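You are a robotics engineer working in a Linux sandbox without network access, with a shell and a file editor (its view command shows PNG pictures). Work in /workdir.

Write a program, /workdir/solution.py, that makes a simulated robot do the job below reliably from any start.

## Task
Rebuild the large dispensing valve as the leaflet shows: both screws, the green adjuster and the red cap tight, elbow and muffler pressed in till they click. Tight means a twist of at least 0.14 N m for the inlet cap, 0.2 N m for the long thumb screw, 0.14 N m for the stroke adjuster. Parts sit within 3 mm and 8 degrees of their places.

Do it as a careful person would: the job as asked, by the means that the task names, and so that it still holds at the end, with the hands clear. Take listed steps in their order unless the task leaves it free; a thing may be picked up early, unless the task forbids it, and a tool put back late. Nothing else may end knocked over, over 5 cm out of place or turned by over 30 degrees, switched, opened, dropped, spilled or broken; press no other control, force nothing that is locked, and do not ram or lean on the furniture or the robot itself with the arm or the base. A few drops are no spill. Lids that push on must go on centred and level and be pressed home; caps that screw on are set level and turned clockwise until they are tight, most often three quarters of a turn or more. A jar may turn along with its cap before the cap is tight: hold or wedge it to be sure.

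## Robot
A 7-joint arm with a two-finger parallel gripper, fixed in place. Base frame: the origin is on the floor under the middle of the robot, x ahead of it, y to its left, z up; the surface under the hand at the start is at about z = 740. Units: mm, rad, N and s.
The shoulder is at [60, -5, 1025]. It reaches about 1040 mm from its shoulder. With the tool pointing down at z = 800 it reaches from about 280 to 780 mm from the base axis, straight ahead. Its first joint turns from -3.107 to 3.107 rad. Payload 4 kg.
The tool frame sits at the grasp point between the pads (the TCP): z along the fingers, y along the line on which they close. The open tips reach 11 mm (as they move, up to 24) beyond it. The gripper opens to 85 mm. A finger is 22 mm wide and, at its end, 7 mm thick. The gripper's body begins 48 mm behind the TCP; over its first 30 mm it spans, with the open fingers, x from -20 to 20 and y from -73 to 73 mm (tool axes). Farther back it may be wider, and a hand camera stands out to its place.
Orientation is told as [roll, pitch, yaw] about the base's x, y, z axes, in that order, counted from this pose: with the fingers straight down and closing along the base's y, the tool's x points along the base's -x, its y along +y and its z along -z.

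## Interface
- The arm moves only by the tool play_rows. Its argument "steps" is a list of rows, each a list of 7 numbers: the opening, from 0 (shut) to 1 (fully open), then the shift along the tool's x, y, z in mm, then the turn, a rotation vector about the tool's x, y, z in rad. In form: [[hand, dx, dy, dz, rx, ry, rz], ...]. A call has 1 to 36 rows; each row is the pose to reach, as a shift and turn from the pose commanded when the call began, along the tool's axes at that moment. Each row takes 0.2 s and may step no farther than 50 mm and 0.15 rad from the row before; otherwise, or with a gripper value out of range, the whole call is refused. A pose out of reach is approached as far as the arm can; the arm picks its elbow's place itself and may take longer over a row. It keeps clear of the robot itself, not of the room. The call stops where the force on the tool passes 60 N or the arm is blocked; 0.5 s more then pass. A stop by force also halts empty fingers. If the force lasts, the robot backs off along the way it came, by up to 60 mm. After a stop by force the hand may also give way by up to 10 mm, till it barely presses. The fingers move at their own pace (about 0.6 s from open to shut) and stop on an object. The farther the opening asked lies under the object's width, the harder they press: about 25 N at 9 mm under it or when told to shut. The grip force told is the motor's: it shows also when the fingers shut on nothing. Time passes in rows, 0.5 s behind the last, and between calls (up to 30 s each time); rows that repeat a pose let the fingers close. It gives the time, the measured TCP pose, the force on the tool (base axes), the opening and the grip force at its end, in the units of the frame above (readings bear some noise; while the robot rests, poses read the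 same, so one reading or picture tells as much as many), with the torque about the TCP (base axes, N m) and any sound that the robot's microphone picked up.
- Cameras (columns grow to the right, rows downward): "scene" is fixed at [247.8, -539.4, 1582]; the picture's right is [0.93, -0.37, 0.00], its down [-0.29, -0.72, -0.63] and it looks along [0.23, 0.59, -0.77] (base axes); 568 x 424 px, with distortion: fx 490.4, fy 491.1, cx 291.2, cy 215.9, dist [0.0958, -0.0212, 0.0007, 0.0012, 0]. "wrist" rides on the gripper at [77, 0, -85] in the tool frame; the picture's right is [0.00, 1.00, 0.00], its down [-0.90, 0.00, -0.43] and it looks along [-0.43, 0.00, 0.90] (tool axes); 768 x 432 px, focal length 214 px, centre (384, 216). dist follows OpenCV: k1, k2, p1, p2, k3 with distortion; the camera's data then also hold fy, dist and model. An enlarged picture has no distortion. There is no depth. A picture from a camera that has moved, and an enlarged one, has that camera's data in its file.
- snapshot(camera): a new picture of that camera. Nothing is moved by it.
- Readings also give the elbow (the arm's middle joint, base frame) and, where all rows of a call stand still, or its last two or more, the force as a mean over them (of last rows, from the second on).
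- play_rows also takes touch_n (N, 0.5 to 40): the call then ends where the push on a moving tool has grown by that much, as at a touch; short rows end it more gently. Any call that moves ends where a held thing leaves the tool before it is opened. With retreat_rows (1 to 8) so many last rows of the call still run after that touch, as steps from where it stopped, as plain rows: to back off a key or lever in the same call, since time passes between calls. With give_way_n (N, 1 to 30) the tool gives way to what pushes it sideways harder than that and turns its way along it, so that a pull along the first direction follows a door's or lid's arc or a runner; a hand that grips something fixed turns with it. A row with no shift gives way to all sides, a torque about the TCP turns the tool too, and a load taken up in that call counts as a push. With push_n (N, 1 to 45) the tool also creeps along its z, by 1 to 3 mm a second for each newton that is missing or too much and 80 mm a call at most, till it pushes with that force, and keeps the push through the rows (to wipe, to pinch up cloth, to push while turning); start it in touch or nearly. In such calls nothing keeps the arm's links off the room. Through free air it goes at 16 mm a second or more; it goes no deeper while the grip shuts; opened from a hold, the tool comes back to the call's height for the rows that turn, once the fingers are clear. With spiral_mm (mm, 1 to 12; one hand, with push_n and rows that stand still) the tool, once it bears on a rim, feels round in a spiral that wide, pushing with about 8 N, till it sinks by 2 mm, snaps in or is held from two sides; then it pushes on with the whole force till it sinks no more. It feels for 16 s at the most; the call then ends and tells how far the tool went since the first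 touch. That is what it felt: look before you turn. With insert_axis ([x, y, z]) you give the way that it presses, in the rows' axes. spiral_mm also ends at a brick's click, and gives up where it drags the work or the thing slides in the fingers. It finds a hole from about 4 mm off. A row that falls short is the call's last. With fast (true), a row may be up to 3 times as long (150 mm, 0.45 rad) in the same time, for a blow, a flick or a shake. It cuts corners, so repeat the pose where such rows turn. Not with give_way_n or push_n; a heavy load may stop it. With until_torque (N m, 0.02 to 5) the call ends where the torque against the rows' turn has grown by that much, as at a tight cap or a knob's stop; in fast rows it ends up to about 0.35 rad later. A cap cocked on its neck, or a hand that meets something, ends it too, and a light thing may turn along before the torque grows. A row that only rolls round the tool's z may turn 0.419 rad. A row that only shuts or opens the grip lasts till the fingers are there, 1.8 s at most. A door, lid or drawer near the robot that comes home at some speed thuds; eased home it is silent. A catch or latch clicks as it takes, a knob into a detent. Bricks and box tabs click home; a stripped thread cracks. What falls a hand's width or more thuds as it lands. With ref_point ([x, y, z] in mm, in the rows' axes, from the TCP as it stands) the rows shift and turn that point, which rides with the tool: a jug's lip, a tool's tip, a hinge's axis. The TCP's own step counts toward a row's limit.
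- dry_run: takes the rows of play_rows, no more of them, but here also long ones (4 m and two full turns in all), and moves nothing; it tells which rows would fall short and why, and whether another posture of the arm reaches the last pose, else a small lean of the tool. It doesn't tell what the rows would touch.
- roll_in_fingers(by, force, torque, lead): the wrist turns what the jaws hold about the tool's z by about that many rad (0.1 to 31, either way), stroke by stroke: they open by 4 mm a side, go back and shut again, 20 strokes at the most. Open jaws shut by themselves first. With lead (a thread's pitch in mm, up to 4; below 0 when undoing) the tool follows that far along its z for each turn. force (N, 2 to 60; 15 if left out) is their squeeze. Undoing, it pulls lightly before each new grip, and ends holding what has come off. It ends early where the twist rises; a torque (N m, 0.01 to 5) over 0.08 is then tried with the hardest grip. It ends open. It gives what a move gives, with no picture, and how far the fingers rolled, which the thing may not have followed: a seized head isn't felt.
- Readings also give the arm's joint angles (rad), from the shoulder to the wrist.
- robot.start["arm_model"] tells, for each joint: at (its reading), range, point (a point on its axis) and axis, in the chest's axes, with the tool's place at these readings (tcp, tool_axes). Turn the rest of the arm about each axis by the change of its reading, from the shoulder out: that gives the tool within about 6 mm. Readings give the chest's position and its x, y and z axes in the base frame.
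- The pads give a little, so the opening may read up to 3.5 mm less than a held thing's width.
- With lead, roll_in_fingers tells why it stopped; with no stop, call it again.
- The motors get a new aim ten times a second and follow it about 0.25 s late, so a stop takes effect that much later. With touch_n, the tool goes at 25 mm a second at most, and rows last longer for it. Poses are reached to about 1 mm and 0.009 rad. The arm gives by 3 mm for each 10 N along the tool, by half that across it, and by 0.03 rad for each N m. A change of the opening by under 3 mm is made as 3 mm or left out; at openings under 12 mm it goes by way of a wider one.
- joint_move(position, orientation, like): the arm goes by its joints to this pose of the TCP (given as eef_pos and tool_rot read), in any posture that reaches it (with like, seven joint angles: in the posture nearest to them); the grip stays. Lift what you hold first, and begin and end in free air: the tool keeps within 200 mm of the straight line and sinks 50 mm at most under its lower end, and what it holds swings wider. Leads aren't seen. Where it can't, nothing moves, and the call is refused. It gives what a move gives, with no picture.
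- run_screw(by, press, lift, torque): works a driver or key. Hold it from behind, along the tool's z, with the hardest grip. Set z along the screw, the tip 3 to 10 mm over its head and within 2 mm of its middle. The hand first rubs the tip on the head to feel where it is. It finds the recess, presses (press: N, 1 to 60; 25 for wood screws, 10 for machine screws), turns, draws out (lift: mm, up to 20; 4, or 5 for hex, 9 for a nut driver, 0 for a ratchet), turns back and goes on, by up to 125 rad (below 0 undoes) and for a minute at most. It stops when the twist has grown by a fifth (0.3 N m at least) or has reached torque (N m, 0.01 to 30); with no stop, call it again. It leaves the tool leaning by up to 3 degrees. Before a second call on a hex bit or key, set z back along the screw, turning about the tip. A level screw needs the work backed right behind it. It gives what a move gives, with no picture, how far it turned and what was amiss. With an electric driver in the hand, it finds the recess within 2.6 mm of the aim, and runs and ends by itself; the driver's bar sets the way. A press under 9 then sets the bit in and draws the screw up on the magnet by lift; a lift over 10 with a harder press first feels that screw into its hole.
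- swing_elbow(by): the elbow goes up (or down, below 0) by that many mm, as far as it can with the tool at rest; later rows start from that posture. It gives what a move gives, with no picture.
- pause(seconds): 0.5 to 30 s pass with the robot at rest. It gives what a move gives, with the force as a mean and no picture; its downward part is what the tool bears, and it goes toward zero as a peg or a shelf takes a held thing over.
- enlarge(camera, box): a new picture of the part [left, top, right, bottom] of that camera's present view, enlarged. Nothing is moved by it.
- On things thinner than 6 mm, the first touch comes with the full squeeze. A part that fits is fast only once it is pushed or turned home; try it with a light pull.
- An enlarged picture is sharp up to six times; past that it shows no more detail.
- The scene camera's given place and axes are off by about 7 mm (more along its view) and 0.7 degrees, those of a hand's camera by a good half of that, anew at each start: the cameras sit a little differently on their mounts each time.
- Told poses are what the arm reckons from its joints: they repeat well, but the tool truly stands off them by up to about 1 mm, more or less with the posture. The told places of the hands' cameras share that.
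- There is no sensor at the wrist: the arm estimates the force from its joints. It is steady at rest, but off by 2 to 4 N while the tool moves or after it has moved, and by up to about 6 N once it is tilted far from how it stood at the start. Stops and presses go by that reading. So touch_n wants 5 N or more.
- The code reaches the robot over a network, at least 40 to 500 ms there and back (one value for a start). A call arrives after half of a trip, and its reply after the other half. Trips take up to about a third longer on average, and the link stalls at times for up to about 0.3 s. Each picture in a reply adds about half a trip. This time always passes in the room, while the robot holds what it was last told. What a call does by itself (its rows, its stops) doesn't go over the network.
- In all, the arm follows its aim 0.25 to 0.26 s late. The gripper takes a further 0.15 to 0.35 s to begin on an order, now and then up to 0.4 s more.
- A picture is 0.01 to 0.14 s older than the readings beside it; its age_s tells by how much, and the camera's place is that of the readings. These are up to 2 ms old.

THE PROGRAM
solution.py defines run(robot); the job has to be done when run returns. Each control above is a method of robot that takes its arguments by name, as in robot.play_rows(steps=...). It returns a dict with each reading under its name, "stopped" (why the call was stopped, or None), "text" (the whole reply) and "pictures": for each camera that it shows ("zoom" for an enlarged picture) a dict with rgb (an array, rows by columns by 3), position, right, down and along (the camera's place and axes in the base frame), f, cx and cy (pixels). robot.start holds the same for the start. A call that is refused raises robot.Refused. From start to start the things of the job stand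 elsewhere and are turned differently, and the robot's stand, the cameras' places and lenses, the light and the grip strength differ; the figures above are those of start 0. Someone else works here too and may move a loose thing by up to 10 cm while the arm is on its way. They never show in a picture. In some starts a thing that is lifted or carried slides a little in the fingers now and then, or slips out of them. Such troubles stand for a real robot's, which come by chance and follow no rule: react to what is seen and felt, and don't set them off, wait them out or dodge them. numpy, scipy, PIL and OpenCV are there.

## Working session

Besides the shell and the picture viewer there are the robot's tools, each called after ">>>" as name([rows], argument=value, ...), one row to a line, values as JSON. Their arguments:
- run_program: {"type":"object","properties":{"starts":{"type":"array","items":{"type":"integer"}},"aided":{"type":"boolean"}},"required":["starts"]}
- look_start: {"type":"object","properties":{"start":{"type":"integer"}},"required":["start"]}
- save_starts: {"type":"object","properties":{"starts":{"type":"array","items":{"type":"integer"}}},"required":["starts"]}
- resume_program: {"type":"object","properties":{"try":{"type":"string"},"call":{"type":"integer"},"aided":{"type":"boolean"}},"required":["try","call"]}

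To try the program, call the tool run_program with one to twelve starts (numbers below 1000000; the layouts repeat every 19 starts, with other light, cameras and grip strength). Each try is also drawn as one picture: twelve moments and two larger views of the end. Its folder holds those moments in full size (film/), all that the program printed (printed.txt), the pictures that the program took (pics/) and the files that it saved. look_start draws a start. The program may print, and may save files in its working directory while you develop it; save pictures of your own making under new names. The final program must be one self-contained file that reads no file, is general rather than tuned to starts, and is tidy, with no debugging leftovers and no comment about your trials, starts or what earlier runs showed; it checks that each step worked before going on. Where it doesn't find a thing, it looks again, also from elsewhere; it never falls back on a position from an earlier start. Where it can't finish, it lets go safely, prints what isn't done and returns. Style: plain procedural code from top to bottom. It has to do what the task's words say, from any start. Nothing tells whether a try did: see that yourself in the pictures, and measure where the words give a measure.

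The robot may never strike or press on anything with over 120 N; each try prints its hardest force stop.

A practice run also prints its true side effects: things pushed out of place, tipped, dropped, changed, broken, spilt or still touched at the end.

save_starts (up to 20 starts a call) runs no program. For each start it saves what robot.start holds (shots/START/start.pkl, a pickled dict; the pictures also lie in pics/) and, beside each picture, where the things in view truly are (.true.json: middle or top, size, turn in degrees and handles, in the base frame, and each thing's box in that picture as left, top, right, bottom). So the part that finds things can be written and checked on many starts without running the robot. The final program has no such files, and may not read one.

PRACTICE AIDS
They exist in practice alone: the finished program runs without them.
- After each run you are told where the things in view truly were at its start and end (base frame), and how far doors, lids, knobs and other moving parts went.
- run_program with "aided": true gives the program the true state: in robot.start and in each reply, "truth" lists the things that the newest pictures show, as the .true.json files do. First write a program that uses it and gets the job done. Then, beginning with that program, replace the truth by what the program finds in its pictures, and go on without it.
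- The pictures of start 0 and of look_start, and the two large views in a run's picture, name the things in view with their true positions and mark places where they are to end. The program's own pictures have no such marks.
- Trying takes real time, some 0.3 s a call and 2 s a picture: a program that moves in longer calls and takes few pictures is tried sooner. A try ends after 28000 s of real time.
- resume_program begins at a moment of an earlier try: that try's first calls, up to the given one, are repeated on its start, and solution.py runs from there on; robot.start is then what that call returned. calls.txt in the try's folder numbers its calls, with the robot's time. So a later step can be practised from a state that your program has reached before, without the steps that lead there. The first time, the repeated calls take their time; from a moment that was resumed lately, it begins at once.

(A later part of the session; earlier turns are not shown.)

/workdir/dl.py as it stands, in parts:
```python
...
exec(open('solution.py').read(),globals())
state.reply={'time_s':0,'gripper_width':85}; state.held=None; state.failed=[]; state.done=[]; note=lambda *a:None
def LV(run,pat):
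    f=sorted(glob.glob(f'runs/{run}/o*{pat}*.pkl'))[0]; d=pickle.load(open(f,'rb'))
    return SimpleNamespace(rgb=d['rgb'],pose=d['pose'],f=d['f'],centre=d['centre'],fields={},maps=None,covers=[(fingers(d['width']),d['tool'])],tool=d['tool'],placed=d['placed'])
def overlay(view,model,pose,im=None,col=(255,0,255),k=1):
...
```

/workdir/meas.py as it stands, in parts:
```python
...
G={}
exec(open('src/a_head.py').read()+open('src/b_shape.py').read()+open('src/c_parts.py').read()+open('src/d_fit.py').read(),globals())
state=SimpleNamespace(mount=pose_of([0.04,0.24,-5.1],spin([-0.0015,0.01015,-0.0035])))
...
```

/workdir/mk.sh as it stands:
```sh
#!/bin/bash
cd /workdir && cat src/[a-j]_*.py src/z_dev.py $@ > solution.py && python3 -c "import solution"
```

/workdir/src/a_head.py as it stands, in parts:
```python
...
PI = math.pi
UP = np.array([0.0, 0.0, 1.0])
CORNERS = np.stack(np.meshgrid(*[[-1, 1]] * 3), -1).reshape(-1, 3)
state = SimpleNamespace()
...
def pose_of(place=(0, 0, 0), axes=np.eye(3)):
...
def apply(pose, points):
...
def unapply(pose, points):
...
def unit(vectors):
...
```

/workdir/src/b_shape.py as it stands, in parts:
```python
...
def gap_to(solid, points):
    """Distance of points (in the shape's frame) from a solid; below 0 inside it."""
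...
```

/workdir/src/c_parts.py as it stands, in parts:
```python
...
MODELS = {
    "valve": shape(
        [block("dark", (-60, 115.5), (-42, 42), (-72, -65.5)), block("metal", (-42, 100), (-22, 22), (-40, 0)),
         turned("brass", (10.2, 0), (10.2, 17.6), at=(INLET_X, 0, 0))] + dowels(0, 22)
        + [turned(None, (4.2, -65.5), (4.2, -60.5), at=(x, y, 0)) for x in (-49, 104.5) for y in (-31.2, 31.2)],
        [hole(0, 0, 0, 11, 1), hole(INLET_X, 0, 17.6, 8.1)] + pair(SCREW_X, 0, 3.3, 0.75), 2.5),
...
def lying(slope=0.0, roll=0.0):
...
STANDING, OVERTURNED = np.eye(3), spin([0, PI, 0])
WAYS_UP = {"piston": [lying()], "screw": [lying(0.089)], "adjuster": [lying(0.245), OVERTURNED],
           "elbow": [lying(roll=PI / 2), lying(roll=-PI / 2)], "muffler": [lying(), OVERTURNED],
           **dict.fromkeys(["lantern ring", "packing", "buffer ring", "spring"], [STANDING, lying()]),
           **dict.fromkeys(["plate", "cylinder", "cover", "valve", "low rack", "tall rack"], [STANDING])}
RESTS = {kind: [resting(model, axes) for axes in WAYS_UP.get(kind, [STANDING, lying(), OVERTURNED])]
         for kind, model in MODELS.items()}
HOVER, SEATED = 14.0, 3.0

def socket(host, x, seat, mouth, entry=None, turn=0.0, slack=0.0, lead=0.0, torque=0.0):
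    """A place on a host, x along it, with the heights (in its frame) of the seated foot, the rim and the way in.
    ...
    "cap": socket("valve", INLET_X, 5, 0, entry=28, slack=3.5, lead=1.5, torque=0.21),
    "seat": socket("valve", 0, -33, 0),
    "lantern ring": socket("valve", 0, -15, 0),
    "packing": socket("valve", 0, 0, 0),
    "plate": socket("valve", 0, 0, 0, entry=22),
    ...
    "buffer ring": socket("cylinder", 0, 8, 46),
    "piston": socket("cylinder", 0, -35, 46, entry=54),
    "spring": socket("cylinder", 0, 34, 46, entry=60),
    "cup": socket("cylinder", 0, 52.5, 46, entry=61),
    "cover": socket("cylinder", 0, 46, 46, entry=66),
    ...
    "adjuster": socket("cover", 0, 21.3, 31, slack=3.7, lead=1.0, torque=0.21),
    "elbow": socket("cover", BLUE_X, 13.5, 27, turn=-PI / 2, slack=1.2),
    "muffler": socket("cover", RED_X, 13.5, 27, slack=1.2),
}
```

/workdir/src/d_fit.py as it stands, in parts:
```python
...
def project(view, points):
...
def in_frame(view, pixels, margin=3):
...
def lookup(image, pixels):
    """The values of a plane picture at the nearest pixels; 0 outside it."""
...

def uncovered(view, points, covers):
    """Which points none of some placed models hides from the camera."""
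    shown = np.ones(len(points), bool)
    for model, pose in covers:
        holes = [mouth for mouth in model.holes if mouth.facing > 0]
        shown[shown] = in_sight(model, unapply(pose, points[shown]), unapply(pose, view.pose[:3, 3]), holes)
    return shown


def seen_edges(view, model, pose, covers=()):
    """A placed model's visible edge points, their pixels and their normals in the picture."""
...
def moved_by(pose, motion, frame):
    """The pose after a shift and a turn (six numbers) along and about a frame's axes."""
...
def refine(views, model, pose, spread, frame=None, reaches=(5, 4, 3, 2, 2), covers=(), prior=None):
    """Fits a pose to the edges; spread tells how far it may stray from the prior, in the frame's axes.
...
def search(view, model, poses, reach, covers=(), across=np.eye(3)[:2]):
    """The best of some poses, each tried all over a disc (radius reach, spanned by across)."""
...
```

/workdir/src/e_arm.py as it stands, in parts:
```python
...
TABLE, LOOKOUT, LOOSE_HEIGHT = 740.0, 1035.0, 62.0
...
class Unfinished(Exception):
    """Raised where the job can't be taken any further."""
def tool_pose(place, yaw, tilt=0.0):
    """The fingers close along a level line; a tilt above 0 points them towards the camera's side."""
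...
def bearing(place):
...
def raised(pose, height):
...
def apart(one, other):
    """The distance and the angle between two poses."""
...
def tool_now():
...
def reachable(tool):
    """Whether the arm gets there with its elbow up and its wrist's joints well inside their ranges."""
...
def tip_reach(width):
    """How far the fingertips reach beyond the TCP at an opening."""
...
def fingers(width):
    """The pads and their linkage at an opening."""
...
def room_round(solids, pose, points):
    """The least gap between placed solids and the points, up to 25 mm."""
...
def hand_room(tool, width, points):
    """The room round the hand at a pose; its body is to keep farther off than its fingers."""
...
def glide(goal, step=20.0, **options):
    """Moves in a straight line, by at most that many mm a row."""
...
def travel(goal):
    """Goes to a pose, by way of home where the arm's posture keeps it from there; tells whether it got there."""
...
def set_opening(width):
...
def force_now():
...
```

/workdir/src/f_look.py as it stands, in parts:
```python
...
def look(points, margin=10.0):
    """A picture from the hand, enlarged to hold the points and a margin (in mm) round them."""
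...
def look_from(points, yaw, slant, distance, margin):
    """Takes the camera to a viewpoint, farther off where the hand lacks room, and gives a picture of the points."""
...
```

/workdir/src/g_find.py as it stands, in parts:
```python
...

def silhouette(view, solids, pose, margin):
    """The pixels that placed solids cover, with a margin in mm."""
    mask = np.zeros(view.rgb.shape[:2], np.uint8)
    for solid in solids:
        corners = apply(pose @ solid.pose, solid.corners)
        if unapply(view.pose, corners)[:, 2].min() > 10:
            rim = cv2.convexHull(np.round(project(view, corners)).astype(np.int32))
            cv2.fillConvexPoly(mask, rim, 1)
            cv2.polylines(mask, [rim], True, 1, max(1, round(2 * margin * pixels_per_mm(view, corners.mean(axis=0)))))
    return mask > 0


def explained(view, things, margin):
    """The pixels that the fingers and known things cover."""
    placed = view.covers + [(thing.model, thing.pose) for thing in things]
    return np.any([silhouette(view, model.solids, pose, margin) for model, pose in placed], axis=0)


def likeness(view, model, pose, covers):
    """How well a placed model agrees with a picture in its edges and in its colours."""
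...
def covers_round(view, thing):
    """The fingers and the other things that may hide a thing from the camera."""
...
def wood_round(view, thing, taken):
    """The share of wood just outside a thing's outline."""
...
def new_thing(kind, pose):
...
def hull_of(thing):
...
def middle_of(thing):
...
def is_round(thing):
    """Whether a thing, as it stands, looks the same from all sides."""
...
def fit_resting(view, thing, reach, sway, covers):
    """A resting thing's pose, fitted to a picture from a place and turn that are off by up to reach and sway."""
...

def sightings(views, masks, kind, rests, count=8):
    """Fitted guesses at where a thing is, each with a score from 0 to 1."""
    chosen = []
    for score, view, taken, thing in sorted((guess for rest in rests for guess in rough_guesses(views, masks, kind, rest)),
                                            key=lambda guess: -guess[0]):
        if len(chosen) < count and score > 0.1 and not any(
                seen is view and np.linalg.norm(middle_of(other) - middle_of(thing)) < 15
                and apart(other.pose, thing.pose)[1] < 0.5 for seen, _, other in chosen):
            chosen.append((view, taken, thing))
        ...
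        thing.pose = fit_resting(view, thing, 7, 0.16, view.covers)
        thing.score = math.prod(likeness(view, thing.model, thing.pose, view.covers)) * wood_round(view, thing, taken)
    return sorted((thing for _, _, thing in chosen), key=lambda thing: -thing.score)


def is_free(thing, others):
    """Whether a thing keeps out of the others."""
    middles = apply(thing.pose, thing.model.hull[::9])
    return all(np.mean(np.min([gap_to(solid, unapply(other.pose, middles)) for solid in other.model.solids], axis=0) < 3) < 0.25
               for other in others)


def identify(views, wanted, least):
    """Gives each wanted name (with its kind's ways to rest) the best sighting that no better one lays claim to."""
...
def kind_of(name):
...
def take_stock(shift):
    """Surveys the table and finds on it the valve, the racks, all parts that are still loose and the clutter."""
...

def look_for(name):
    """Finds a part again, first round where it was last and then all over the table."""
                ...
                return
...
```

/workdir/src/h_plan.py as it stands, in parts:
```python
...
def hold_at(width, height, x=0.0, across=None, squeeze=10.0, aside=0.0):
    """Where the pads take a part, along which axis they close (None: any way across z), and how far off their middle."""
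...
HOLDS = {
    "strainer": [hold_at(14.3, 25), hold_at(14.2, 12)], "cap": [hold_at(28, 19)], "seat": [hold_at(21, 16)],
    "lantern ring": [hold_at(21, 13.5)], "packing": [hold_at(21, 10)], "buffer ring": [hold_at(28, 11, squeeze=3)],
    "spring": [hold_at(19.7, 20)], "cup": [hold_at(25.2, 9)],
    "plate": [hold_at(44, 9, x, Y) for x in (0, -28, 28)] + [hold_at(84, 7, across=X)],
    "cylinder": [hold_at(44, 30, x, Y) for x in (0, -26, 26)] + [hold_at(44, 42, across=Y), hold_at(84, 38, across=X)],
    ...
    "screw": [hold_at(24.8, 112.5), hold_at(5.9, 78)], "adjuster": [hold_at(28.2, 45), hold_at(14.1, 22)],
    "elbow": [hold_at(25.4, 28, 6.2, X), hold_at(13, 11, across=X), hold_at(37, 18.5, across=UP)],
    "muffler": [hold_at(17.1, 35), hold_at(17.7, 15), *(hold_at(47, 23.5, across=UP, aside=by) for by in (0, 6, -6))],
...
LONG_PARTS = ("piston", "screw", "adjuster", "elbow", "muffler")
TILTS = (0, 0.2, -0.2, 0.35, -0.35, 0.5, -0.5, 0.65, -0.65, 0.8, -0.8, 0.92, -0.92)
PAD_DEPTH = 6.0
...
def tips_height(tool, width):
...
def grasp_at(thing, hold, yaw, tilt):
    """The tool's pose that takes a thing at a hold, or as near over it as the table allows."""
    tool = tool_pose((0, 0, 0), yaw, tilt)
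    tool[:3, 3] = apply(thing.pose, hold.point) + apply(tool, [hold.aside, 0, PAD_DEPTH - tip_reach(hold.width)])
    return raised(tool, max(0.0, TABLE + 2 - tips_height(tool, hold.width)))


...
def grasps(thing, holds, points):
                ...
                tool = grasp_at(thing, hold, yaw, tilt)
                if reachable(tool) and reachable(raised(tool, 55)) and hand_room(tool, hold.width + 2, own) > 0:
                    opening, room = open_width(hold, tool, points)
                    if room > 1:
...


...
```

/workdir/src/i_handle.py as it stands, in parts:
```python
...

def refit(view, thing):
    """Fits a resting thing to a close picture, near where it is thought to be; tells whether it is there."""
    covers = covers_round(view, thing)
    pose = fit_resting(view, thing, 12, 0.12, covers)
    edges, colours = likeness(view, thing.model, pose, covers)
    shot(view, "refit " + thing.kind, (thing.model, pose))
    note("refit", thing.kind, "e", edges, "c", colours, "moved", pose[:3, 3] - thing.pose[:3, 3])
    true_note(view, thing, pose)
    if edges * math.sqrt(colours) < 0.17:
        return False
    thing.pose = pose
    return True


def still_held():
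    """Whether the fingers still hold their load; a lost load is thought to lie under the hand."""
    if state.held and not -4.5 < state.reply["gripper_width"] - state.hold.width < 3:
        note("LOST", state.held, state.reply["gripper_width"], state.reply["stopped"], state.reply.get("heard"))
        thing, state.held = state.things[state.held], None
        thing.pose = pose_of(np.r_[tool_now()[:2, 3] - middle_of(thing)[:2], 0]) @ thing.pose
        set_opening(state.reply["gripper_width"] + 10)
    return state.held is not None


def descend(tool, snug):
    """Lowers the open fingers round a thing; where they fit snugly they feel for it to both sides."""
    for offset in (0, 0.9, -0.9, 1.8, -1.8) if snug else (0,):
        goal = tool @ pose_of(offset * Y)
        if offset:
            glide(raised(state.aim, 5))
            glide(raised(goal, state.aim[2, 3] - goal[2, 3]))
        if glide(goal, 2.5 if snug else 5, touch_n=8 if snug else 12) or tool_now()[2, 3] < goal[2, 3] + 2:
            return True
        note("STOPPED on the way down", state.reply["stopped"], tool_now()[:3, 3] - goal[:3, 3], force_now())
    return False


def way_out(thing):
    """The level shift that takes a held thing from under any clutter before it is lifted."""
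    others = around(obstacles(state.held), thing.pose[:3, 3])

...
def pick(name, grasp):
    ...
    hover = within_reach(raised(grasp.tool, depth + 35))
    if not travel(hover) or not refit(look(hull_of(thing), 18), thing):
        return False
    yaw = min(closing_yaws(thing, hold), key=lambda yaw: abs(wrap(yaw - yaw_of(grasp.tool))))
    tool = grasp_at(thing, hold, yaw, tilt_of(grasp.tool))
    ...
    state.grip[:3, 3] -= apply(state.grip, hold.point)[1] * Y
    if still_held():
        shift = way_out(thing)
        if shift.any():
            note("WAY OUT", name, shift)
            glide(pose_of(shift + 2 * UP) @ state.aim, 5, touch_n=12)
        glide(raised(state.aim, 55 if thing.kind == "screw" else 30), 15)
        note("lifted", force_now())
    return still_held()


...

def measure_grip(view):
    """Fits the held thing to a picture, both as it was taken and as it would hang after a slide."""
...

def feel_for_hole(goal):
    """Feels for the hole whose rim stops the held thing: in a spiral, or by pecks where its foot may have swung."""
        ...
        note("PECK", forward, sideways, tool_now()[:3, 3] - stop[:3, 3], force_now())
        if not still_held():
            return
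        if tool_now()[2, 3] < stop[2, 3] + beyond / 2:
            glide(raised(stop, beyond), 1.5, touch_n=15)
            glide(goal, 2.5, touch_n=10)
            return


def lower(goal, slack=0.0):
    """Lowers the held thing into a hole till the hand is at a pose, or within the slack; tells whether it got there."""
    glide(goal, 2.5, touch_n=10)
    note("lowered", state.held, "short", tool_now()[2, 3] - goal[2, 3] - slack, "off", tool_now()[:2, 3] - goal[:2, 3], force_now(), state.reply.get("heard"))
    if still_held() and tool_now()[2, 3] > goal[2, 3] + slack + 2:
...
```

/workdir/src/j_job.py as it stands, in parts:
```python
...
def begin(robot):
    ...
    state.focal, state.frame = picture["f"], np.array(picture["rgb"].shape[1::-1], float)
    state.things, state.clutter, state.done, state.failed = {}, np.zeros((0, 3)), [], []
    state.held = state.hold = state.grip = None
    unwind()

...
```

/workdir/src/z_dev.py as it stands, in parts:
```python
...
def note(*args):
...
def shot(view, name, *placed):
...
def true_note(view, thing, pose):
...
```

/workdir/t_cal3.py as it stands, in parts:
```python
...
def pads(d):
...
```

```bash
cd /workdir && grep -h "check " runs/026_*/log.txt | awk '{ $1=""; print }' | sed 's/^ *[0-9]*\] //' | sort | cut -c1-110 | head -150
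```

```text
 check adjuster e 0.58 c 0.99 off [0.04, 0.57, -0.12] -0.00
 check elbow e 0.29 c 0.82 off [0.61, -0.67, 2.03] -0.00
 check elbow e 0.48 c 0.91 off [1.08, 0.17, 0.1] -0.01
 check first screw e 0.40 c 0.81 off [0.55, 0.03, -0.03] -0.00
 check muffler e 0.73 c 0.66 off [-0.0, -0.26, 1.73] 0.00
 check muffler e 0.74 c 0.65 off [0.16, 0.3, 0.34] -0.00
 check second screw e 0.34 c 0.79 off [0.3, 0.29, 0.07] 0.00
check adjuster e 0.57 c 0.99 off [-0.06, 0.7, -0.17] 0.00
check adjuster e 0.57 c 0.99 off [0.0, 0.7, -0.39] 0.00
check adjuster e 0.57 c 1.00 off [-0.02, 0.48, -0.06] -0.00
check adjuster e 0.58 c 1.00 off [0.07, 0.56, -0.01] 0.00
check adjuster e 0.59 c 0.99 off [0.04, 0.81, -0.13] -0.00
check buffer ring e 0.57 c 0.63 off [-0.29, -0.72, 2.82] -0.00
check buffer ring e 0.61 c 0.79 off [0.45, -0.58, 2.35] 0.00
check buffer ring e 0.62 c 0.57 off [-0.22, -0.3, 2.7] -0.00
check buffer ring e 0.62 c 0.61 off [0.17, -0.59, 2.54] -0.00
check buffer ring e 0.63 c 0.70 off [-0.08, -0.19, 2.5] -0.00
check buffer ring e 0.64 c 0.64 off [-0.2, -0.78, 2.8] -0.00
check buffer ring e 0.64 c 0.73 off [0.64, -0.43, 2.51] -0.00
check cap e 0.72 c 1.02 off [0.08, -0.11, -1.25] -0.00
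check cap e 0.78 c 0.99 off [0.03, -0.66, 0.18] 0.00
check cap e 0.78 c 0.99 off [0.15, -0.7, 0.14] -0.00
check cap e 0.79 c 1.00 off [0.03, -0.85, 0.46] 0.00
check cap e 0.79 c 1.01 off [0.09, -0.95, 0.41] 0.00
check cap e 0.80 c 1.02 off [0.03, -0.59, 0.06] 0.00
check cap e 0.81 c 0.99 off [0.1, -0.65, 0.21] 0.00
check cover e 0.70 c 0.96 off [0.08, -0.25, -0.16] -0.00
check cover e 0.71 c 0.96 off [-0.64, 0.01, -0.19] 0.00
check cover e 0.71 c 0.96 off [0.72, 0.39, 0.36] 0.00
check cover e 0.71 c 0.97 off [-0.19, 0.3, 0.21] 0.00
check cover e 0.71 c 0.97 off [0.38, 0.82, 0.07] 0.00
check cover e 0.72 c 0.96 off [0.183, -0.17, -0.193] -0.00
check cup e 0.45 c 0.63 off [1.03, 0.12, 2.43] 0.00
check cup e 0.74 c 0.61 off [0.76, 0.06, 1.76] 0.00
check cup e 0.74 c 0.68 off [0.55, -0.38, 0.44] -0.00
check cup e 0.75 c 0.60 off [0.52, -0.24, 1.66] -0.00
check cup e 0.75 c 0.63 off [0.57, 0.44, 1.72] -0.00
check cup e 0.75 c 0.64 off [0.88, 0.16, 1.71] 0.00
check cylinder e 0.71 c 0.72 off [0.29, 0.01, 0.19] 0.00
check cylinder e 0.72 c 0.71 off [-0.02, -0.02, 0.21] 0.00
check cylinder e 0.76 c 0.69 off [-0.25, 0.03, -0.14] 0.00
check cylinder e 0.76 c 0.71 off [0.53, 0.09, 0.09] -0.00
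check cylinder e 0.76 c 1.00 off [0.075, -0.091, -0.072] 0.00
check cylinder e 0.77 c 0.72 off [-0.24, 0.15, -0.24] -0.00
check cylinder e 0.77 c 0.79 off [0.03, 0.08, 0.23] -0.00
check elbow e 0.46 c 0.98 off [-0.02, 0.31, 0.11] 0.02
check elbow e 0.48 c 0.97 off [0.34, 0.41, 0.11] 0.01
check elbow e 0.49 c 0.98 off [0.4, 0.57, 0.05] 0.02
check elbow e 0.51 c 0.96 off [-0.09, 0.52, 0.14] -0.00
check elbow e 0.52 c 0.98 off [0.18, 0.31, 0.12] -0.00
check elbow e 0.52 c 0.98 off [0.38, -0.11, 1.89] 0.01
check elbow e 0.54 c 0.97 off [0.16, -0.78, 2.14] 0.00
check elbow e 0.55 c 0.98 off [0.74, -0.46, 2.04] -0.00
check first screw e 0.38 c 0.87 off [0.059, -0.062, -0.006] -0.00
check first screw e 0.39 c 0.84 off [-0.34, -0.03, 0.11] 0.00
check first screw e 0.40 c 0.83 off [0.02, 0.27, -0.05] -0.00
check first screw e 0.41 c 0.88 off [-0.23, -0.57, 0.06] 0.00
check first screw e 0.43 c 0.83 off [0.52, -0.28, -0.08] 0.00
check lantern ring e 0.62 c 1.00 off [-0.01, -0.06, 0.24] 0.00
check lantern ring e 0.65 c 0.62 off [-0.156, 0.077, -0.165] 0.00
check lantern ring e 0.67 c 0.89 off [-0.003, -0.037, 0.062] -0.00
check lantern ring e 0.67 c 0.99 off [-0.21, -0.43, 0.15] 0.00
check lantern ring e 0.68 c 0.93 off [0.43, -0.04, 0.74] -0.00
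check lantern ring e 0.68 c 0.99 off [0.44, -0.39, 0.4] -0.00
check lantern ring e 0.71 c 0.94 off [-0.37, -0.3, 1.79] -0.00
check muffler e 0.70 c 0.80 off [-0.22, -0.23, 1.62] 0.00
check muffler e 0.72 c 0.79 off [0.29, -0.42, 1.65] -0.00
check muffler e 0.72 c 0.83 off [-0.01, 0.43, 0.24] 0.00
check muffler e 0.73 c 0.78 off [0.08, -0.15, 1.64] -0.00
check muffler e 0.73 c 0.79 off [0.51, 0.06, 1.67] -0.00
check muffler e 0.75 c 0.84 off [0.14, 0.35, 0.27] 0.00
check muffler e 0.76 c 0.79 off [-0.03, 0.08, 0.48] -0.00
check muffler e 0.76 c 0.83 off [0.02, 0.25, 0.41] -0.00
check packing e 0.60 c 0.95 off [0.13, -0.36, -0.1] -0.00
check packing e 0.64 c 0.65 off [0.99, -0.3, -1.54] 0.00
check packing e 0.68 c 0.83 off [1.17, 0.31, -0.23] 0.00
check packing e 0.70 c 0.70 off [0.5, -0.26, -0.03] -0.00
check packing e 0.70 c 0.73 off [0.4, -0.43, -0.06] 0.00
check packing e 0.71 c 0.72 off [0.76, -0.08, -0.07] 0.00
check packing e 0.72 c 0.86 off [0.07, 0.32, -0.04] 0.00
check piston e 0.60 c 1.05 off [0.06, -0.37, -0.05] -0.00
check piston e 0.61 c 1.05 off [0.38, -0.17, -0.13] 0.00
check piston e 0.62 c 1.05 off [0.061, -0.153, -0.075] -0.00
check piston e 0.63 c 1.05 off [0.52, -0.43, 0.02] -0.00
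check piston e 0.64 c 1.05 off [-0.04, 0.67, -1.74] -0.00
check piston e 0.64 c 1.05 off [0.24, 0.44, -1.89] -0.00
check piston e 0.64 c 1.05 off [0.34, 0.21, -1.81] 0.00
check plate e 0.63 c 0.38 off [0.06, 0.67, -0.24] -0.00
check plate e 0.66 c 0.59 off [0.02, 0.58, -0.16] -0.00
check plate e 0.66 c 0.63 off [0.39, 0.39, -0.16] -0.00
check plate e 0.66 c 0.64 off [0.33, 0.42, 0.23] 0.00
check plate e 0.66 c 0.65 off [-0.28, 0.31, -0.0] -0.01
check plate e 0.70 c 0.66 off [0.07, 0.18, -0.3] -0.00
check plate e 0.70 c 0.71 off [0.123, -0.007, -0.039] 0.00
check second screw e 0.35 c 0.86 off [-0.31, 0.31, -0.1] 0.00
check second screw e 0.35 c 0.88 off [-0.22, 0.24, 0.09] -0.00
check second screw e 0.38 c 0.82 off [0.22, 0.27, -0.01] -0.00
check second screw e 0.38 c 0.88 off [0.59, -0.02, 0.04] -0.00
check second screw e 0.41 c 0.88 off [0.54, -0.03, 0.03] 0.00
check spring e 0.48 c 0.96 off [0.85, -0.12, -2.32] -0.00
check spring e 0.58 c 0.90 off [0.62, 0.3, -2.21] -0.00
check spring e 0.60 c 0.94 off [0.01, -0.4, -2.13] 0.00
check spring e 0.60 c 0.95 off [-0.01, 0.65, -1.79] -0.00
check spring e 0.62 c 0.99 off [0.59, -0.03, -0.02] 0.00
check spring e 0.63 c 0.94 off [-0.4, -0.11, -1.83] -0.00
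check spring e 0.63 c 1.00 off [0.57, 0.25, -1.79] -0.00
check strainer e 0.55 c 0.61 off [-0.5, -0.32, 0.18] -0.00
check strainer e 0.57 c 0.61 off [0.0, -0.32, 0.28] -0.00
check strainer e 0.58 c 0.74 off [0.17, -0.49, 0.21] 0.00
check strainer e 0.60 c 0.50 off [0.23, -0.46, 0.04] 0.00
check strainer e 0.61 c 0.72 off [0.08, -0.48, -0.07] 0.00
check strainer e 0.62 c 0.60 off [-0.42, -0.66, -0.07] 0.00
check strainer e 0.62 c 0.64 off [0.36, -0.26, 0.12] -0.00
```

```bash
cd /workdir && cat > t_tmp.py <<'EOF'
import glob,pickle,numpy as np,re
for r in sorted(glob.glob('runs/026_*')):
    out={}
    for f in sorted(glob.glob(r+'/o*insert*.pkl')+glob.glob(r+'/o*check*.pkl')):
        d=pickle.load(open(f,'rb'))
        for t in d['truth'] or []:
            c=np.array(t['centre'])
            v=d['things']['valve'][1][:3,3]
            if np.linalg.norm(c[:2]-v[:2])<120 and c[2]>770 and d['held'] is None:
                out.setdefault(t['name'],[]).append(round(c[2]-812,1))
    print(r[-2:],{k:sorted(set(v),key=v.index) for k,v in out.items()})
EOF
python3 t_tmp.py; grep -h "lowered" runs/026_start66/log.txt; python3 - <<'EOF'
import json
d=json.load(open('/workdir/shots/0/pics/000_scene.true.json'))
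print({k:(v if k!='things' else None) for k,v in d.items()})
for t in d['things'][:20]: print(t)
EOF
```

```text
58 {'inlet strainer': [np.float64(14.0)], 'inlet cap': [np.float64(23.0)], 'carbide seat': [np.float64(-25.0)], 'lantern ring': [np.float64(-9.0)], 'stem packing': [np.float64(5.0)], 'isolator plate': [np.float64(6.0)], 'air cylinder': [np.float64(39.0)], 'buffer ring': [np.float64(26.0)], 'needle piston': [np.float64(23.0)], 'closing spring': [np.float64(59.0)]}
60 {'inlet strainer': [np.float64(14.0)], 'inlet cap': [np.float64(24.0)], 'carbide seat': [np.float64(-25.0)], 'lantern ring': [np.float64(-9.0)], 'stem packing': [np.float64(5.0)], 'isolator plate': [np.float64(6.0)], 'air cylinder': [np.float64(39.0)], 'buffer ring': [np.float64(26.0)], 'needle piston': [np.float64(23.0)], 'closing spring': [np.float64(59.0)], 'spring cup': [np.float64(71.0)], 'cylinder cover': [np.float64(74.0)], 'long thumb screw': [np.float64(57.0)], 'stroke adjuster': [np.float64(109.0)], 'air elbow': [np.float64(92.0), np.float64(91.0)]}
66 {'inlet strainer': [np.float64(14.0)], 'inlet cap': [np.float64(23.0)], 'carbide seat': [np.float64(-25.0)], 'lantern ring': [np.float64(-9.0)], 'stem packing': [np.float64(5.0)], 'isolator plate': [np.float64(6.0)], 'air cylinder': [np.float64(39.0)], 'buffer ring': [np.float64(26.0)], 'needle piston': [np.float64(23.0)], 'closing spring': [np.float64(59.0)], 'spring cup': [np.float64(71.0)], 'cylinder cover': [np.float64(74.0), np.float64(73.0)], 'long thumb screw': [np.float64(57.0)], 'stroke adjuster': [np.float64(109.0)], 'air elbow': [np.float64(92.0), np.float64(91.0)]}
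71 {'inlet strainer': [np.float64(14.0)], 'inlet cap': [np.float64(23.0)], 'carbide seat': [np.float64(-25.0)], 'lantern ring': [np.float64(-9.0)], 'stem packing': [np.float64(5.0)], 'isolator plate': [np.float64(6.0)], 'air cylinder': [np.float64(39.0)], 'buffer ring': [np.float64(26.0)], 'needle piston': [np.float64(23.0)], 'closing spring': [np.float64(59.0)], 'spring cup': [np.float64(71.0)], 'cylinder cover': [np.float64(74.0)], 'long thumb screw': [np.float64(57.0)], 'stroke adjuster': [np.float64(109.0)], 'air elbow': [np.float64(92.0), np.float64(91.0)]}
72 {'inlet strainer': [np.float64(14.0)], 'inlet cap': [np.float64(23.0)], 'carbide seat': [np.float64(-25.0)], 'lantern ring': [np.float64(-9.0)], 'stem packing': [np.float64(5.0)], 'isolator plate': [np.float64(6.0)], 'air cylinder': [np.float64(39.0)], 'buffer ring': [np.float64(26.0)], 'needle piston': [np.float64(23.0)], 'closing spring': [np.float64(59.0)], 'spring cup': [np.float64(71.0)], 'cylinder cover': [np.float64(74.0)], 'long thumb screw': [np.float64(57.0)], 'stroke adjuster': [np.float64(109.0)]}
73 {'inlet strainer': [np.float64(14.0)], 'inlet cap': [np.float64(23.0)], 'carbide seat': [np.float64(-25.0)], 'lantern ring': [np.float64(-9.0)], 'stem packing': [np.float64(5.0)], 'isolator plate': [np.float64(6.0)], 'air cylinder': [np.float64(39.0)], 'buffer ring': [np.float64(26.0)], 'needle piston': [np.float64(23.0)], 'closing spring': [np.float64(59.0)], 'spring cup': [np.float64(71.0)], 'cylinder cover': [np.float64(74.0)], 'long thumb screw': [np.float64(57.0)], 'stroke adjuster': [np.float64(109.0)], 'air elbow': [np.float64(92.0), np.float64(91.0)]}
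75 {'inlet strainer': [np.float64(14.0)], 'inlet cap': [np.float64(23.0)], 'carbide seat': [np.float64(-25.0)], 'lantern ring': [np.float64(-9.0)], 'stem packing': [np.float64(5.0)], 'isolator plate': [np.float64(6.0)], 'air cylinder': [np.float64(39.0)], 'buffer ring': [np.float64(26.0)], 'needle piston': [np.float64(23.0)], 'closing spring': [np.float64(59.0)], 'spring cup': [np.float64(71.0)], 'cylinder cover': [np.float64(74.0), np.float64(73.0)], 'long thumb screw': [np.float64(57.0)], 'stroke adjuster': [np.float64(109.0)], 'air elbow': [np.float64(92.0), np.float64(91.0)]}
[ 174] lowered strainer short -0.68 off [0.03, -0.21] [0.9, -0.5, 0.3] None
[ 200] lowered cap short 0.16 off [-0.49, -0.43] [-1.8, -0.1, 5.6] None
[ 225] lowered seat short 0.30 off [-0.26, 0.51] [0.6, 0.4, -0.8] None
[ 246] lowered lantern ring short -0.66 off [-0.36, 0.18] [-0.3, -0.4, -0.2] None
[ 272] lowered packing short 0.39 off [0.43, -0.15] [-1.0, 1.0, 1.2] None
[ 296] lowered plate short 0.32 off [-0.51, 0.19] [0.3, 0.6, 0.0] None
[ 319] lowered cylinder short 0.04 off [-0.8, 0.01] [-0.8, 0.7, -2.4] None
[ 342] lowered buffer ring short 0.53 off [0.33, -0.36] [1.2, -0.2, 0.4] None
[ 372] lowered piston short -0.06 off [-0.45, 0.34] [0.7, -1.5, -0.8] None
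[ 405] lowered spring short 0.08 off [0.37, 0.5] [-0.2, 0.1, -0.9] None
[ 433] lowered cup short 2.96 off [0.156, 0.181] [-1.6, 0.8, 6.8] None
[ 458] lowered cup short 2.48 off [0.59, -0.46] [-0.2, -0.9, 5.3] None
[ 510] lowered cover short 0.24 off [-0.34, -0.29] [0.6, 1.1, -3.0] None
[ 680] lowered first screw short 0.39 off [-0.7, -0.79] [1.1, 0.2, -0.6] None
[ 710] lowered second screw short 0.32 off [-0.97, -0.26] [1.4, -0.1, -0.3] None
[ 746] lowered adjuster short 1.41 off [-0.37, 0.21] [-0.1, -1.4, 8.2] None
[ 795] lowered elbow short -0.52 off [-0.83, -0.13] [0.1, -3.3, -0.4] None
[ 826] lowered elbow short 0.58 off [-0.04, -0.21] [-0.6, 0.7, 2.1] None
[ 894] lowered muffler short 0.31 off [-0.012, -0.138] [0.4, -0.8, 2.8] None
{'time_s': 0.0, 'things': None}
{'name': 'carbide seat', 'centre': [512.0, 265.0, 749.0], 'size': [21.0, 21.0, 18.0], 'yaw': -171.0, 'tilt': 0, 'foot_top_z': [740.0, 758.0], 'box': [259, 155, 268, 166]}
{'name': 'lantern ring', 'centre': [531.0, -117.0, 747.0], 'size': [21.0, 21.0, 15.0], 'yaw': -157.0, 'tilt': 0, 'foot_top_z': [740.0, 755.0], 'box': [334, 280, 346, 293]}
{'name': 'stem packing', 'centre': [322.0, 54.0, 746.0], 'size': [21.0, 21.0, 12.0], 'yaw': 122.0, 'tilt': 0, 'foot_top_z': [740.0, 752.0], 'box': [206, 247, 218, 259]}
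{'name': 'isolator plate', 'centre': [641.0, -68.0, 746.0], 'size': [84.0, 44.0, 12.0], 'yaw': -3.0, 'tilt': 0, 'foot_top_z': [740.0, 752.0], 'box': [354, 236, 402, 266]}
{'name': 'air cylinder', 'centre': [353.0, -213.0, 767.0], 'size': [84.0, 44.0, 54.0], 'yaw': 40.0, 'tilt': 0, 'foot_top_z': [740.0, 794.0], 'box': [248, 330, 295, 394]}
{'name': 'buffer ring', 'centre': [447.0, 218.0, 746.0], 'size': [28.0, 28.0, 12.0], 'yaw': 150.0, 'tilt': 0, 'foot_top_z': [740.0, 752.0], 'box': [238, 176, 250, 188]}
{'name': 'closing spring', 'centre': [662.0, 16.0, 753.0], 'size': [20.0, 20.0, 26.0], 'yaw': -165.0, 'tilt': 0, 'foot_top_z': [740.0, 766.0], 'box': [362, 209, 373, 223]}
{'name': 'spring cup', 'centre': [409.0, 49.0, 745.0], 'size': [25.0, 25.0, 11.0], 'yaw': -129.0, 'tilt': 0, 'foot_top_z': [740.0, 751.0], 'box': [247, 236, 259, 248]}
{'name': 'cylinder cover', 'centre': [476.0, -241.0, 755.0], 'size': [154.0, 44.0, 31.0], 'yaw': 113.0, 'tilt': 0, 'foot_top_z': [740.0, 771.0], 'box': [303, 317, 387, 395]}
{'name': 'inlet strainer', 'centre': [412.0, -65.0, 754.0], 'size': [15.0, 15.0, 28.0], 'yaw': 67.0, 'tilt': 0, 'foot_top_z': [740.0, 768.0], 'box': [269, 276, 277, 290]}
{'name': 'needle piston', 'centre': [348.0, -96.0, 754.0], 'size': [29.0, 29.0, 94.0], 'yaw': -165.0, 'tilt': 90, 'foot_top_z': [740.0, 769.0], 'box': [231, 288, 262, 327]}
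{'name': 'inlet cap', 'centre': [674.0, 77.0, 755.0], 'size': [28.0, 28.0, 30.0], 'yaw': 119.0, 'tilt': 0, 'foot_top_z': [740.0, 770.0], 'box': [353, 186, 366, 204]}
{'name': 'long thumb screw', 'centre': [618.0, -188.0, 803.0], 'size': [25.0, 25.0, 119.0], 'yaw': -90.0, 'tilt': 0, 'foot_top_z': [744.0, 863.0], 'box': [398, 263, 417, 294]}
{'name': 'long thumb screw', 'centre': [618.0, -312.0, 803.0], 'size': [25.0, 25.0, 119.0], 'yaw': -90.0, 'tilt': 0, 'foot_top_z': [744.0, 863.0], 'box': [436, 324, 459, 355]}
{'name': 'stroke adjuster', 'centre': [350.0, 227.0, 751.0], 'size': [28.0, 28.0, 52.0], 'yaw': -41.0, 'tilt': 76, 'foot_top_z': [731.0, 771.0], 'box': [189, 179, 213, 196]}
{'name': 'air elbow', 'centre': [414.0, 110.0, 746.0], 'size': [13.0, 26.0, 37.0], 'yaw': 109.0, 'tilt': 90, 'foot_top_z': [739.0, 753.0], 'box': [236, 217, 255, 228]}
```

```bash
cd /workdir && python3 - <<'EOF'
import re
def sub(f, old, new, count=1):
    s=open(f).read()
    assert s.count(old)>=1, (f, old[:60])
    assert count!=1 or s.count(old)==1, (f, 'multi', old[:60])
    open(f,'w').write(s.replace(old,new))

# --- parts
f='src/c_parts.py'
sub(f,'HOVER, SEATED = 14.0, 3.0','HOVER, SEATED = 14.0, 4.5')
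sub(f,'"seat": socket("valve", 0, -33, 0)','"seat": socket("valve", 0, -34, 0)')
sub(f,'"lantern ring": socket("valve", 0, -15, 0)','"lantern ring": socket("valve", 0, -15.7, 0)')
sub(f,'"packing": socket("valve", 0, 0, 0)','"packing": socket("valve", 0, -0.5, 0)')
sub(f,'socket("cylinder", 0, -35, 46, entry=54)','socket("cylinder", 0, -35.5, 46, entry=54)')
sub(f,'socket("cylinder", 0, 34, 46, entry=60)','socket("cylinder", 0, 33.5, 46, entry=60)')
sub(f,'socket("cylinder", 0, 52.5, 46, entry=61)','socket("cylinder", 0, 54, 46, entry=61)')
sub(f,'BLUE_X, 13.5, 27, turn=-PI / 2, slack=1.2','BLUE_X, 14.2, 27, turn=-PI / 2, slack=1.0')
sub(f,'RED_X, 13.5, 27, slack=1.2','RED_X, 14.2, 27, slack=1.0')
sub(f,'WAYS_UP = {"piston": [lying()],','WAYS_UP = {"piston": [lying(), lying(-0.29)],')

# --- fit
f='src/d_fit.py'
s=open('src/g_find.py').read()
sil=s[s.index('def silhouette('):s.index('def explained(')]
open('src/g_find.py','w').write(s.replace(sil,''))
sub(f,'def uncovered(view, points, covers):',sil+'def uncovered(view, points, covers):')
sub(f,'''unapply(pose, view.pose[:3, 3]), holes)
    return shown''','''unapply(pose, view.pose[:3, 3]), holes)
        if pose is view.tool and shown.any():
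            behind = lookup(silhouette(view, model.solids, pose, 0.3), project(view, points))
            shown &= ~behind | (unapply(pose, points)[:, 2] < 30)
    return shown''')

# --- find
f='src/g_find.py'
sub(f,'''def sightings(views, masks, kind, rests, count=8):''','''def is_doubted(thing):
    """Whether a close look or the fingers have found nothing of its kind where a thing seems to be."""
    return any(kind == thing.kind and np.linalg.norm(place - middle_of(thing)) < 10 for kind, place in state.doubted)


def credit(view, thing):
    """What a sighting is worth: less if little of the thing is in view, if it is upside down or if it is doubted."""
    points = hull_of(thing)[::5]
    shown = np.mean(in_frame(view, project(view, points)) & uncovered(view, points, view.covers))
    return min(1.0, shown / 0.7) * (0.8 if thing.pose[2, 2] < -0.9 else 1.0) * (0.5 if is_doubted(thing) else 1.0)


def sightings(views, masks, kind, rests, count=8):''')
sub(f,'''        thing.score = math.prod(likeness(view, thing.model, thing.pose, view.covers)) * wood_round(view, thing, taken)
''','''        thing.score = (math.prod(likeness(view, thing.model, thing.pose, view.covers))
                       * wood_round(view, thing, taken) * credit(view, thing))
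''')
sub(f,'''    """Whether a thing keeps out of the others."""
    middles = apply(thing.pose, thing.model.hull[::9])
    return all(np.mean(np.min([gap_to(solid, unapply(other.pose, middles)) for solid in other.model.solids], axis=0) < 3) < 0.25
               for other in others)
''','''    """Whether a thing, and the patch of table under it, keep out of the others."""
    points = hull_of(thing)[::9]
    points = np.array([points, points * [1, 1, 0] + (TABLE + 3) * UP])
    gaps = [np.min([gap_to(solid, unapply(other.pose, points)) for solid in other.model.solids], axis=(0, 1))
            for other in others]
    return all(np.mean(gap < 3) < 0.25 for gap in gaps)
''')
s=open(f).read()
s=s[:s.index('def look_for(name):')]+'''def refit(view, thing):
    """Fits a resting thing to a close picture, near where it is thought to be; tells whether it is there."""
    covers, poses, fits = covers_round(view, thing), [thing.pose], []
    if thing.kind not in WAYS_UP and is_round(thing):
        poses.append(thing.pose @ RESTS[thing.kind][-1])
    for pose in poses:
        pose = fit_resting(view, new_thing(thing.kind, pose), 12, 0.12, covers)
        edges, colours = likeness(view, thing.model, pose, covers)
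        fits.append((edges * math.sqrt(colours) * (0.8 if pose[2, 2] < -0.9 else 1.0), pose))
    score, pose = max(fits, key=lambda fit: fit[0])
    shot(view, "refit " + thing.kind, (thing.model, pose))
    note("refit", thing.kind, np.array([fit[0] for fit in fits]), "moved", pose[:3, 3] - thing.pose[:3, 3])
    true_note(view, thing, pose)
    if score > 0.17:
        thing.pose = pose
    else:
        state.doubted.append((thing.kind, middle_of(thing)))
    return score > 0.17


def look_for(name):
    """Finds a part again: where it last rested, then round there or where it fell, and then all over the table."""
    if name in state.things:
        thing = state.things[name]
        place, state.fell_at = middle_of(thing) if state.fell_at is None else state.fell_at, None
        if not is_doubted(thing) and refit(look_from(hull_of(thing), bearing(place) + PI, 0.3, 220, 25), thing):
            return
        del state.things[name]
        area = np.r_[place[:2], TABLE] + CORNERS * [130, 130, 0]
        for yaw, slant in ((PI, 0.2), (PI / 2, 0.35), (3 * PI / 2, 0.35)):
            view = look_from(area, bearing(place) + yaw, slant, 330, 0)
            identify([view], {name: RESTS[kind_of(name)]}, 0.25)
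            shot(view, "look for " + name, *[(t.model, t.pose) for k, t in state.things.items() if k == name])
            if name in state.things:
                note("found again", name, state.things[name].pose, state.things[name].score)
                return
    for shift in (1, -1):
        take_stock(shift)
        if name in state.things:
            return
    raise Unfinished(f"the {name} can't be found")
'''
open(f,'w').write(s)

# --- plan
f='src/h_plan.py'
sub(f,'''hold_at(25.4, 28, 6.2, X), hold_at(13, 11, across=X), hold_at(37, 18.5, across=UP)]''','''hold_at(25.4, 30, 6.2, X), hold_at(13, 13, across=X), hold_at(37, 18.5, across=UP), hold_at(6, 2)]''')
sub(f,'''    """The tool's pose that takes a thing at a hold, or as near over it as the table allows."""
    tool = tool_pose((0, 0, 0), yaw, tilt)
    tool[:3, 3] = apply(thing.pose, hold.point) + apply(tool, [hold.aside, 0, PAD_DEPTH - tip_reach(hold.width)])
    return raised(tool, max(0.0, TABLE + 2 - tips_height(tool, hold.width)))
''','''    """The tool's pose that takes a thing at a hold, nearer to the pads' lowest corner where the table is in the way."""
    tool = tool_pose((0, 0, 0), yaw, tilt)
    tool[:3, 3] = apply(thing.pose, hold.point) + apply(tool, [hold.aside, 0, PAD_DEPTH - tip_reach(hold.width)])
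    from_corner = tool[:3, :3] @ [np.clip(30 * tilt, -8, 8), 0, -PAD_DEPTH]
    return pose_of(from_corner / from_corner[2] * max(0.0, TABLE + 2 - tips_height(tool, hold.width))) @ tool
''')
sub(f,'''                if reachable(tool) and reachable(raised(tool, 55)) and hand_room(tool, hold.width + 2, own) > 0:
''','''                if (reachable(tool) and reachable(raised(tool, 55)) and hand_room(tool, hold.width + 2, own) > 0
                        and room_round(fingers(hold.width - 4).solids, tool, own) < -0.9):
''')

# --- handle
f='src/i_handle.py'
s=open(f).read()
s=s.replace(s[s.index('def refit(view, thing):'):s.index('def descend(')],'''def still_held():
    """Whether the fingers still hold their load."""
    if state.held and not -4.5 < state.reply["gripper_width"] - state.hold.width < 3:
        note("LOST", state.held, state.reply["gripper_width"], state.reply["stopped"], state.reply.get("heard"))
        state.held, state.fell_at = None, tool_now()[:3, 3]
        set_opening(state.reply["gripper_width"] + 10)
    return state.held is not None


''')
s=s.replace(s[s.index('def measure_grip(view):'):s.index('def feel_for_hole(')],'''def fit_in_hand(view, model, taken, point, swings):
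    """A held thing's pose in a picture, after a shift and one of some swings about the point that the pads hold.

    One picture shows a shift across its rays only; a large one is taken for a slide down the pads.
    """
    closing = view.tool[:3, 1]
    across = unit(np.cross(closing, point - view.pose[:3, 3]))
    frame = pose_of(point, np.c_[np.cross(closing, across), closing, across])
    poses = [moved_by(taken, np.array([0, 0, 0, 0, swing, 0]), frame) for swing in swings]
    pose = search(view, model, poses, 7, view.covers, np.array([across, 0.12 * closing]))[0]
    shift = (apply(pose, unapply(taken, point)) - point) @ across
    if abs(shift) > 1.5 and shift * across[2] < 0 and abs(across[2]) > 0.4:
        frame = pose_of(point, np.c_[np.cross(closing, UP), closing, UP])
        pose = pose_of(shift * (UP / across[2] - across)) @ pose
    spread = (0.03, 0.3, 3, 0.004, 0.05 if len(swings) > 1 else 0.001, 0.004)
    return refine([view], model, pose, spread, frame, (5, 4, 3, 2), view.covers)[0]


def measure_grip(view):
    """Fits the held thing to a picture, as it was taken or, where that fits clearly better, swung in the fingers."""
    thing, taken = state.things[state.held], view.tool @ state.grip
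    point = apply(taken, state.hold.point)
    poses = [fit_in_hand(view, thing.model, taken, point, swings) for swings in ([0.0], np.linspace(-0.3, 0.3, 13))]
    fits = [likeness(view, thing.model, pose, view.covers)[0] for pose in poses]
    swung = thing.kind in SWINGING and fits[1] > 1.35 * fits[0]
    change = lambda pose: np.r_[apply(pose, state.hold.point) - point, Rotation.from_matrix(view.tool[:3, :3].T @ pose[:3, :3] @ taken[:3, :3].T @ view.tool[:3, :3]).as_rotvec()[1]]
    note("grip", thing.kind, np.array(fits), change(poses[0]), change(poses[1]), "SLID" * bool(swung))
    true_note(view, thing, poses[int(swung)])
    state.grip = np.linalg.inv(view.tool) @ poses[int(swung)]


''')
open(f,'w').write(s)
sub(f,'''    if not travel(hover) or not refit(look(hull_of(thing), 18), thing):
        return False
''','''    if not travel(hover) or not refit(look(hull_of(thing), 18), thing) or apart(thing.pose, grasp.tool @ grasp.grip)[1] > 1:
        return False
''')
sub(f,'''    if still_held():
        shift = way_out(thing)
        if shift.any():
            note("WAY OUT", name, shift)
            glide(pose_of(shift + 2 * UP) @ state.aim, 5, touch_n=12)
        glide(raised(state.aim, 55 if thing.kind == "screw" else 30), 15)
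        note("lifted", force_now())
    return still_held()
''','''    if not still_held():
        state.doubted.append((thing.kind, middle_of(thing)))
        glide(hover)
        return False
    shift = way_out(thing)
    if shift.any():
        note("WAY OUT", name, shift)
        glide(pose_of(shift + 2 * UP) @ state.aim, 5, touch_n=12)
    glide(raised(state.aim, 55 if thing.kind == "screw" else 30), 15)
    note("lifted", force_now())
    return still_held()
''')
sub('src/h_plan.py','''TILTS = (''','''SWINGING = ("plate", "cylinder", "cover", "piston", "adjuster", "elbow", "muffler")
TILTS = (''')
sub('src/j_job.py','''    state.things, state.clutter, state.done, state.failed = {}, np.zeros((0, 3)), [], []
    state.held = state.hold = state.grip = None
''','''    state.things, state.clutter, state.done, state.failed, state.doubted = {}, np.zeros((0, 3)), [], [], []
    state.held = state.hold = state.grip = state.fell_at = None
''')
sub('dl.py',"state.failed=[];","state.failed=[]; state.doubted=[]; state.fell_at=None;")
sub('dl.py',"note=lambda *a:None","note=shot=true_note=lambda *a:None")
EOF
./mk.sh && cat > t_grip2.py <<'EOF'
from dl import *
rows=[]
for r in sorted(glob.glob('runs/%s_*'%sys.argv[1])):
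    L=open(r+'/log.txt').read().split('\n')
    grips=[(l,L[i+1]) for i,l in enumerate(L) if '] grip ' in l]
    fs=sorted(glob.glob(r+'/o*_insert_*.pkl'))
    for f,(g,t) in zip(fs,grips):
        d=pickle.load(open(f,'rb')); kind=kind_of(d['held'])
        m=re.match(r'\[ *(\d+)\] grip (.*?) (\[.*?\]) (\[.*?\]) (\[.*?\]) ?(SLID)?',g)
        ch=np.array(eval(m.group(5 if m.group(6) else 4)))
        tr=re.match(r'.*truth .*? (\[.*?\]) tilt (\S+)',t)
        pose=d['placed'][0]; tool=pose@np.linalg.inv(d['grip'])
        hp=np.array({'elbow':[6.2,0,28]}.get(kind,HOLDS[kind][0].point))
        # undo the logged change
        taken=pose.copy(); p=apply(pose,hp)
        taken=moved_by(taken,np.array([0,0,0,0,-ch[3],0]),pose_of(p,tool[:3,:3])); taken=pose_of(-tool[:3,:3]@ch[:3])@taken
        view=SimpleNamespace(rgb=d['rgb'],pose=d['pose'],f=d['f'],centre=d['centre'],fields={},maps=None,tool=tool); view.covers=[(fingers(d['width']),view.tool)]
        point=apply(taken,hp); M=MODELS[kind]
        poses=[fit_in_hand(view,M,taken,point,s) for s in ([0.0],np.linspace(-.3,.3,13))]
        fits=[likeness(view,M,p,view.covers)[0] for p in poses]
        sw=kind in SWINGING and fits[1]>1.35*fits[0]; P=poses[int(sw)]
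        c=(M.hull.min(0)+M.hull.max(0))/2; lev=np.cross(tool[:3,1],UP)
        F=np.array([lev,tool[:3,1],UP])
        est=F@(apply(P,c)-apply(taken,c)); true=F@np.array(eval(tr.group(1))) if tr else est*np.nan
        ang=Rotation.from_matrix(tool[:3,:3].T@poses[1][:3,:3]@taken[:3,:3].T@tool[:3,:3]).as_rotvec()[1]
        rows.append((est,true))
        if sw or np.abs(est).max()>1.0 or np.abs(est-true)[:2].max()>1.1 or abs(true[2])>2: print(r[-2:],m.group(1),kind,np.round(fits,2),'est',est.round(1),'true',true.round(1),tr and tr.group(2),'swing %.2f'%ang,'SW'*int(sw))
e,t=np.array(rows).transpose(1,0,2)
print('rms true',np.sqrt(np.nanmean(t**2,0)).round(2),'rms residual',np.sqrt(np.nanmean((t-e)**2,0)).round(2))
EOF
sed -i '1a import re' t_grip2.py; python3 t_grip2.py 026
```

```text
Traceback (most recent call last):
  File "/workdir/t_grip2.py", line 21, in <module>
    fits=[likeness(view,M,p,view.covers)[0] for p in poses]
          ~~~~~~~~^^^^^^^^^^^^^^^^^^^^^^
  File "<string>", line 912, in likeness
  File "<string>", line 893, in colour_score
  File "<string>", line 886, in mean_fit
  File "<string>", line 865, in colour_map
AttributeError: 'types.SimpleNamespace' object has no attribute 'wood'
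```

```bash
cd /workdir && sed -i "s/d=pickle.load(open(f,'rb')); kind=/d=pickle.load(open(f,'rb')); state.wood=d['wood']; kind=/" t_grip2.py && sed -i "s/    return SimpleNamespace(rgb=d\['rgb'\],pose=d\['pose'\],f=d\['f'\],centre=d\['centre'\],fields={},maps=None,covers=\[(fingers(d\['width'\]),d\['tool'\])\],tool=d\['tool'\]/    tool=d['tool']\n    return SimpleNamespace(rgb=d['rgb'],pose=d['pose'],f=d['f'],centre=d['centre'],fields={},maps=None,covers=[(fingers(d['width']),tool)],tool=tool/" dl.py && python3 t_grip2.py 026
```

```text
58 564 spring [0.5 0.5] est [-0.3  0.  -0.2] true [-1.5 -0.2  1.3] 0 swing -0.00 
60 955 cover [0.58 0.7 ] est [ 0.  -0.  -4.2] true [-0.5  0.1 -4.1] 1 swing -0.02 
66 361 piston [0.26 0.39] est [-1.1  0.  -0.2] true [-1.3  0.7 -0.9] 3 swing 0.05 SW
66 398 spring [0.42 0.47] est [ 1.1 -0.1  0.9] true [-0.   0.5  1.5] 0 swing -0.19 
66 789 elbow [0.42 0.41] est [ 0.9 -0.2 -0.3] true [-0.4 -0.3 -2. ] 1 swing 0.11 
71 300 plate [0.65 0.66] est [-0.2  0.1 -0.1] true [-0.8  1.3 -0.3] 0 swing -0.00 
71 366 buffer ring [0.47 0.56] est [0.1 0.  0. ] true [-0.8  1.2 -0. ] 0 swing -0.04 
71 461 spring [0.48 0.52] est [0.7 0.1 0.5] true [-0.8  0.6  1. ] 0 swing -0.09 
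71 612 screw [0.37 0.44] est [-0.1  0.  -0. ] true [-1.4  0.7 -0.7] 0 swing -0.04 
71 669 adjuster [0.43 0.51] est [-0.3 -0.2  0. ] true [-1.4  1.  -1.6] 0 swing 0.16 
72 152 strainer [0.61 0.65] est [1.  0.  0.8] true [ 0.5 -0.   1.7] 0 swing 0.02 
72 408 buffer ring [0.58 0.65] est [0. 0. 0.] true [ 1.1 -0.1  0.1] 1 swing -0.02 
72 532 spring [0.44 0.43] est [1.4 0.  1.1] true [ 0.2 -0.5  3.1] 1 swing 0.03 
73 379 piston [0.45 0.45] est [-0.1  0.1  0. ] true [-1.3  0.6 -0.4] 0 swing 0.00 
73 415 spring [0.43 0.5 ] est [ 0.  -0.1  0. ] true [-1.7 -0.3  1.7] 0 swing -0.08 
75 314 plate [0.67 0.68] est [0.2 0.  0.1] true [-1.  -0.2  0.1] 0 swing -0.00 
75 469 piston [0.54 0.54] est [-0.   0.3 -1.3] true [ 0.2  1.1 -2.2] 1 swing 0.01 
75 504 spring [0.5  0.53] est [ 0.7 -0.1  0.5] true [-1.1  0.4  2.1] 0 swing -0.10 
75 765 elbow [0.45 0.46] est [ 1.3 -0.  -0.4] true [ 0.3 -0.6 -0.8] 0 swing 0.08 
rms true [0.71 0.54 0.81] rms residual [0.66 0.52 0.61]
```

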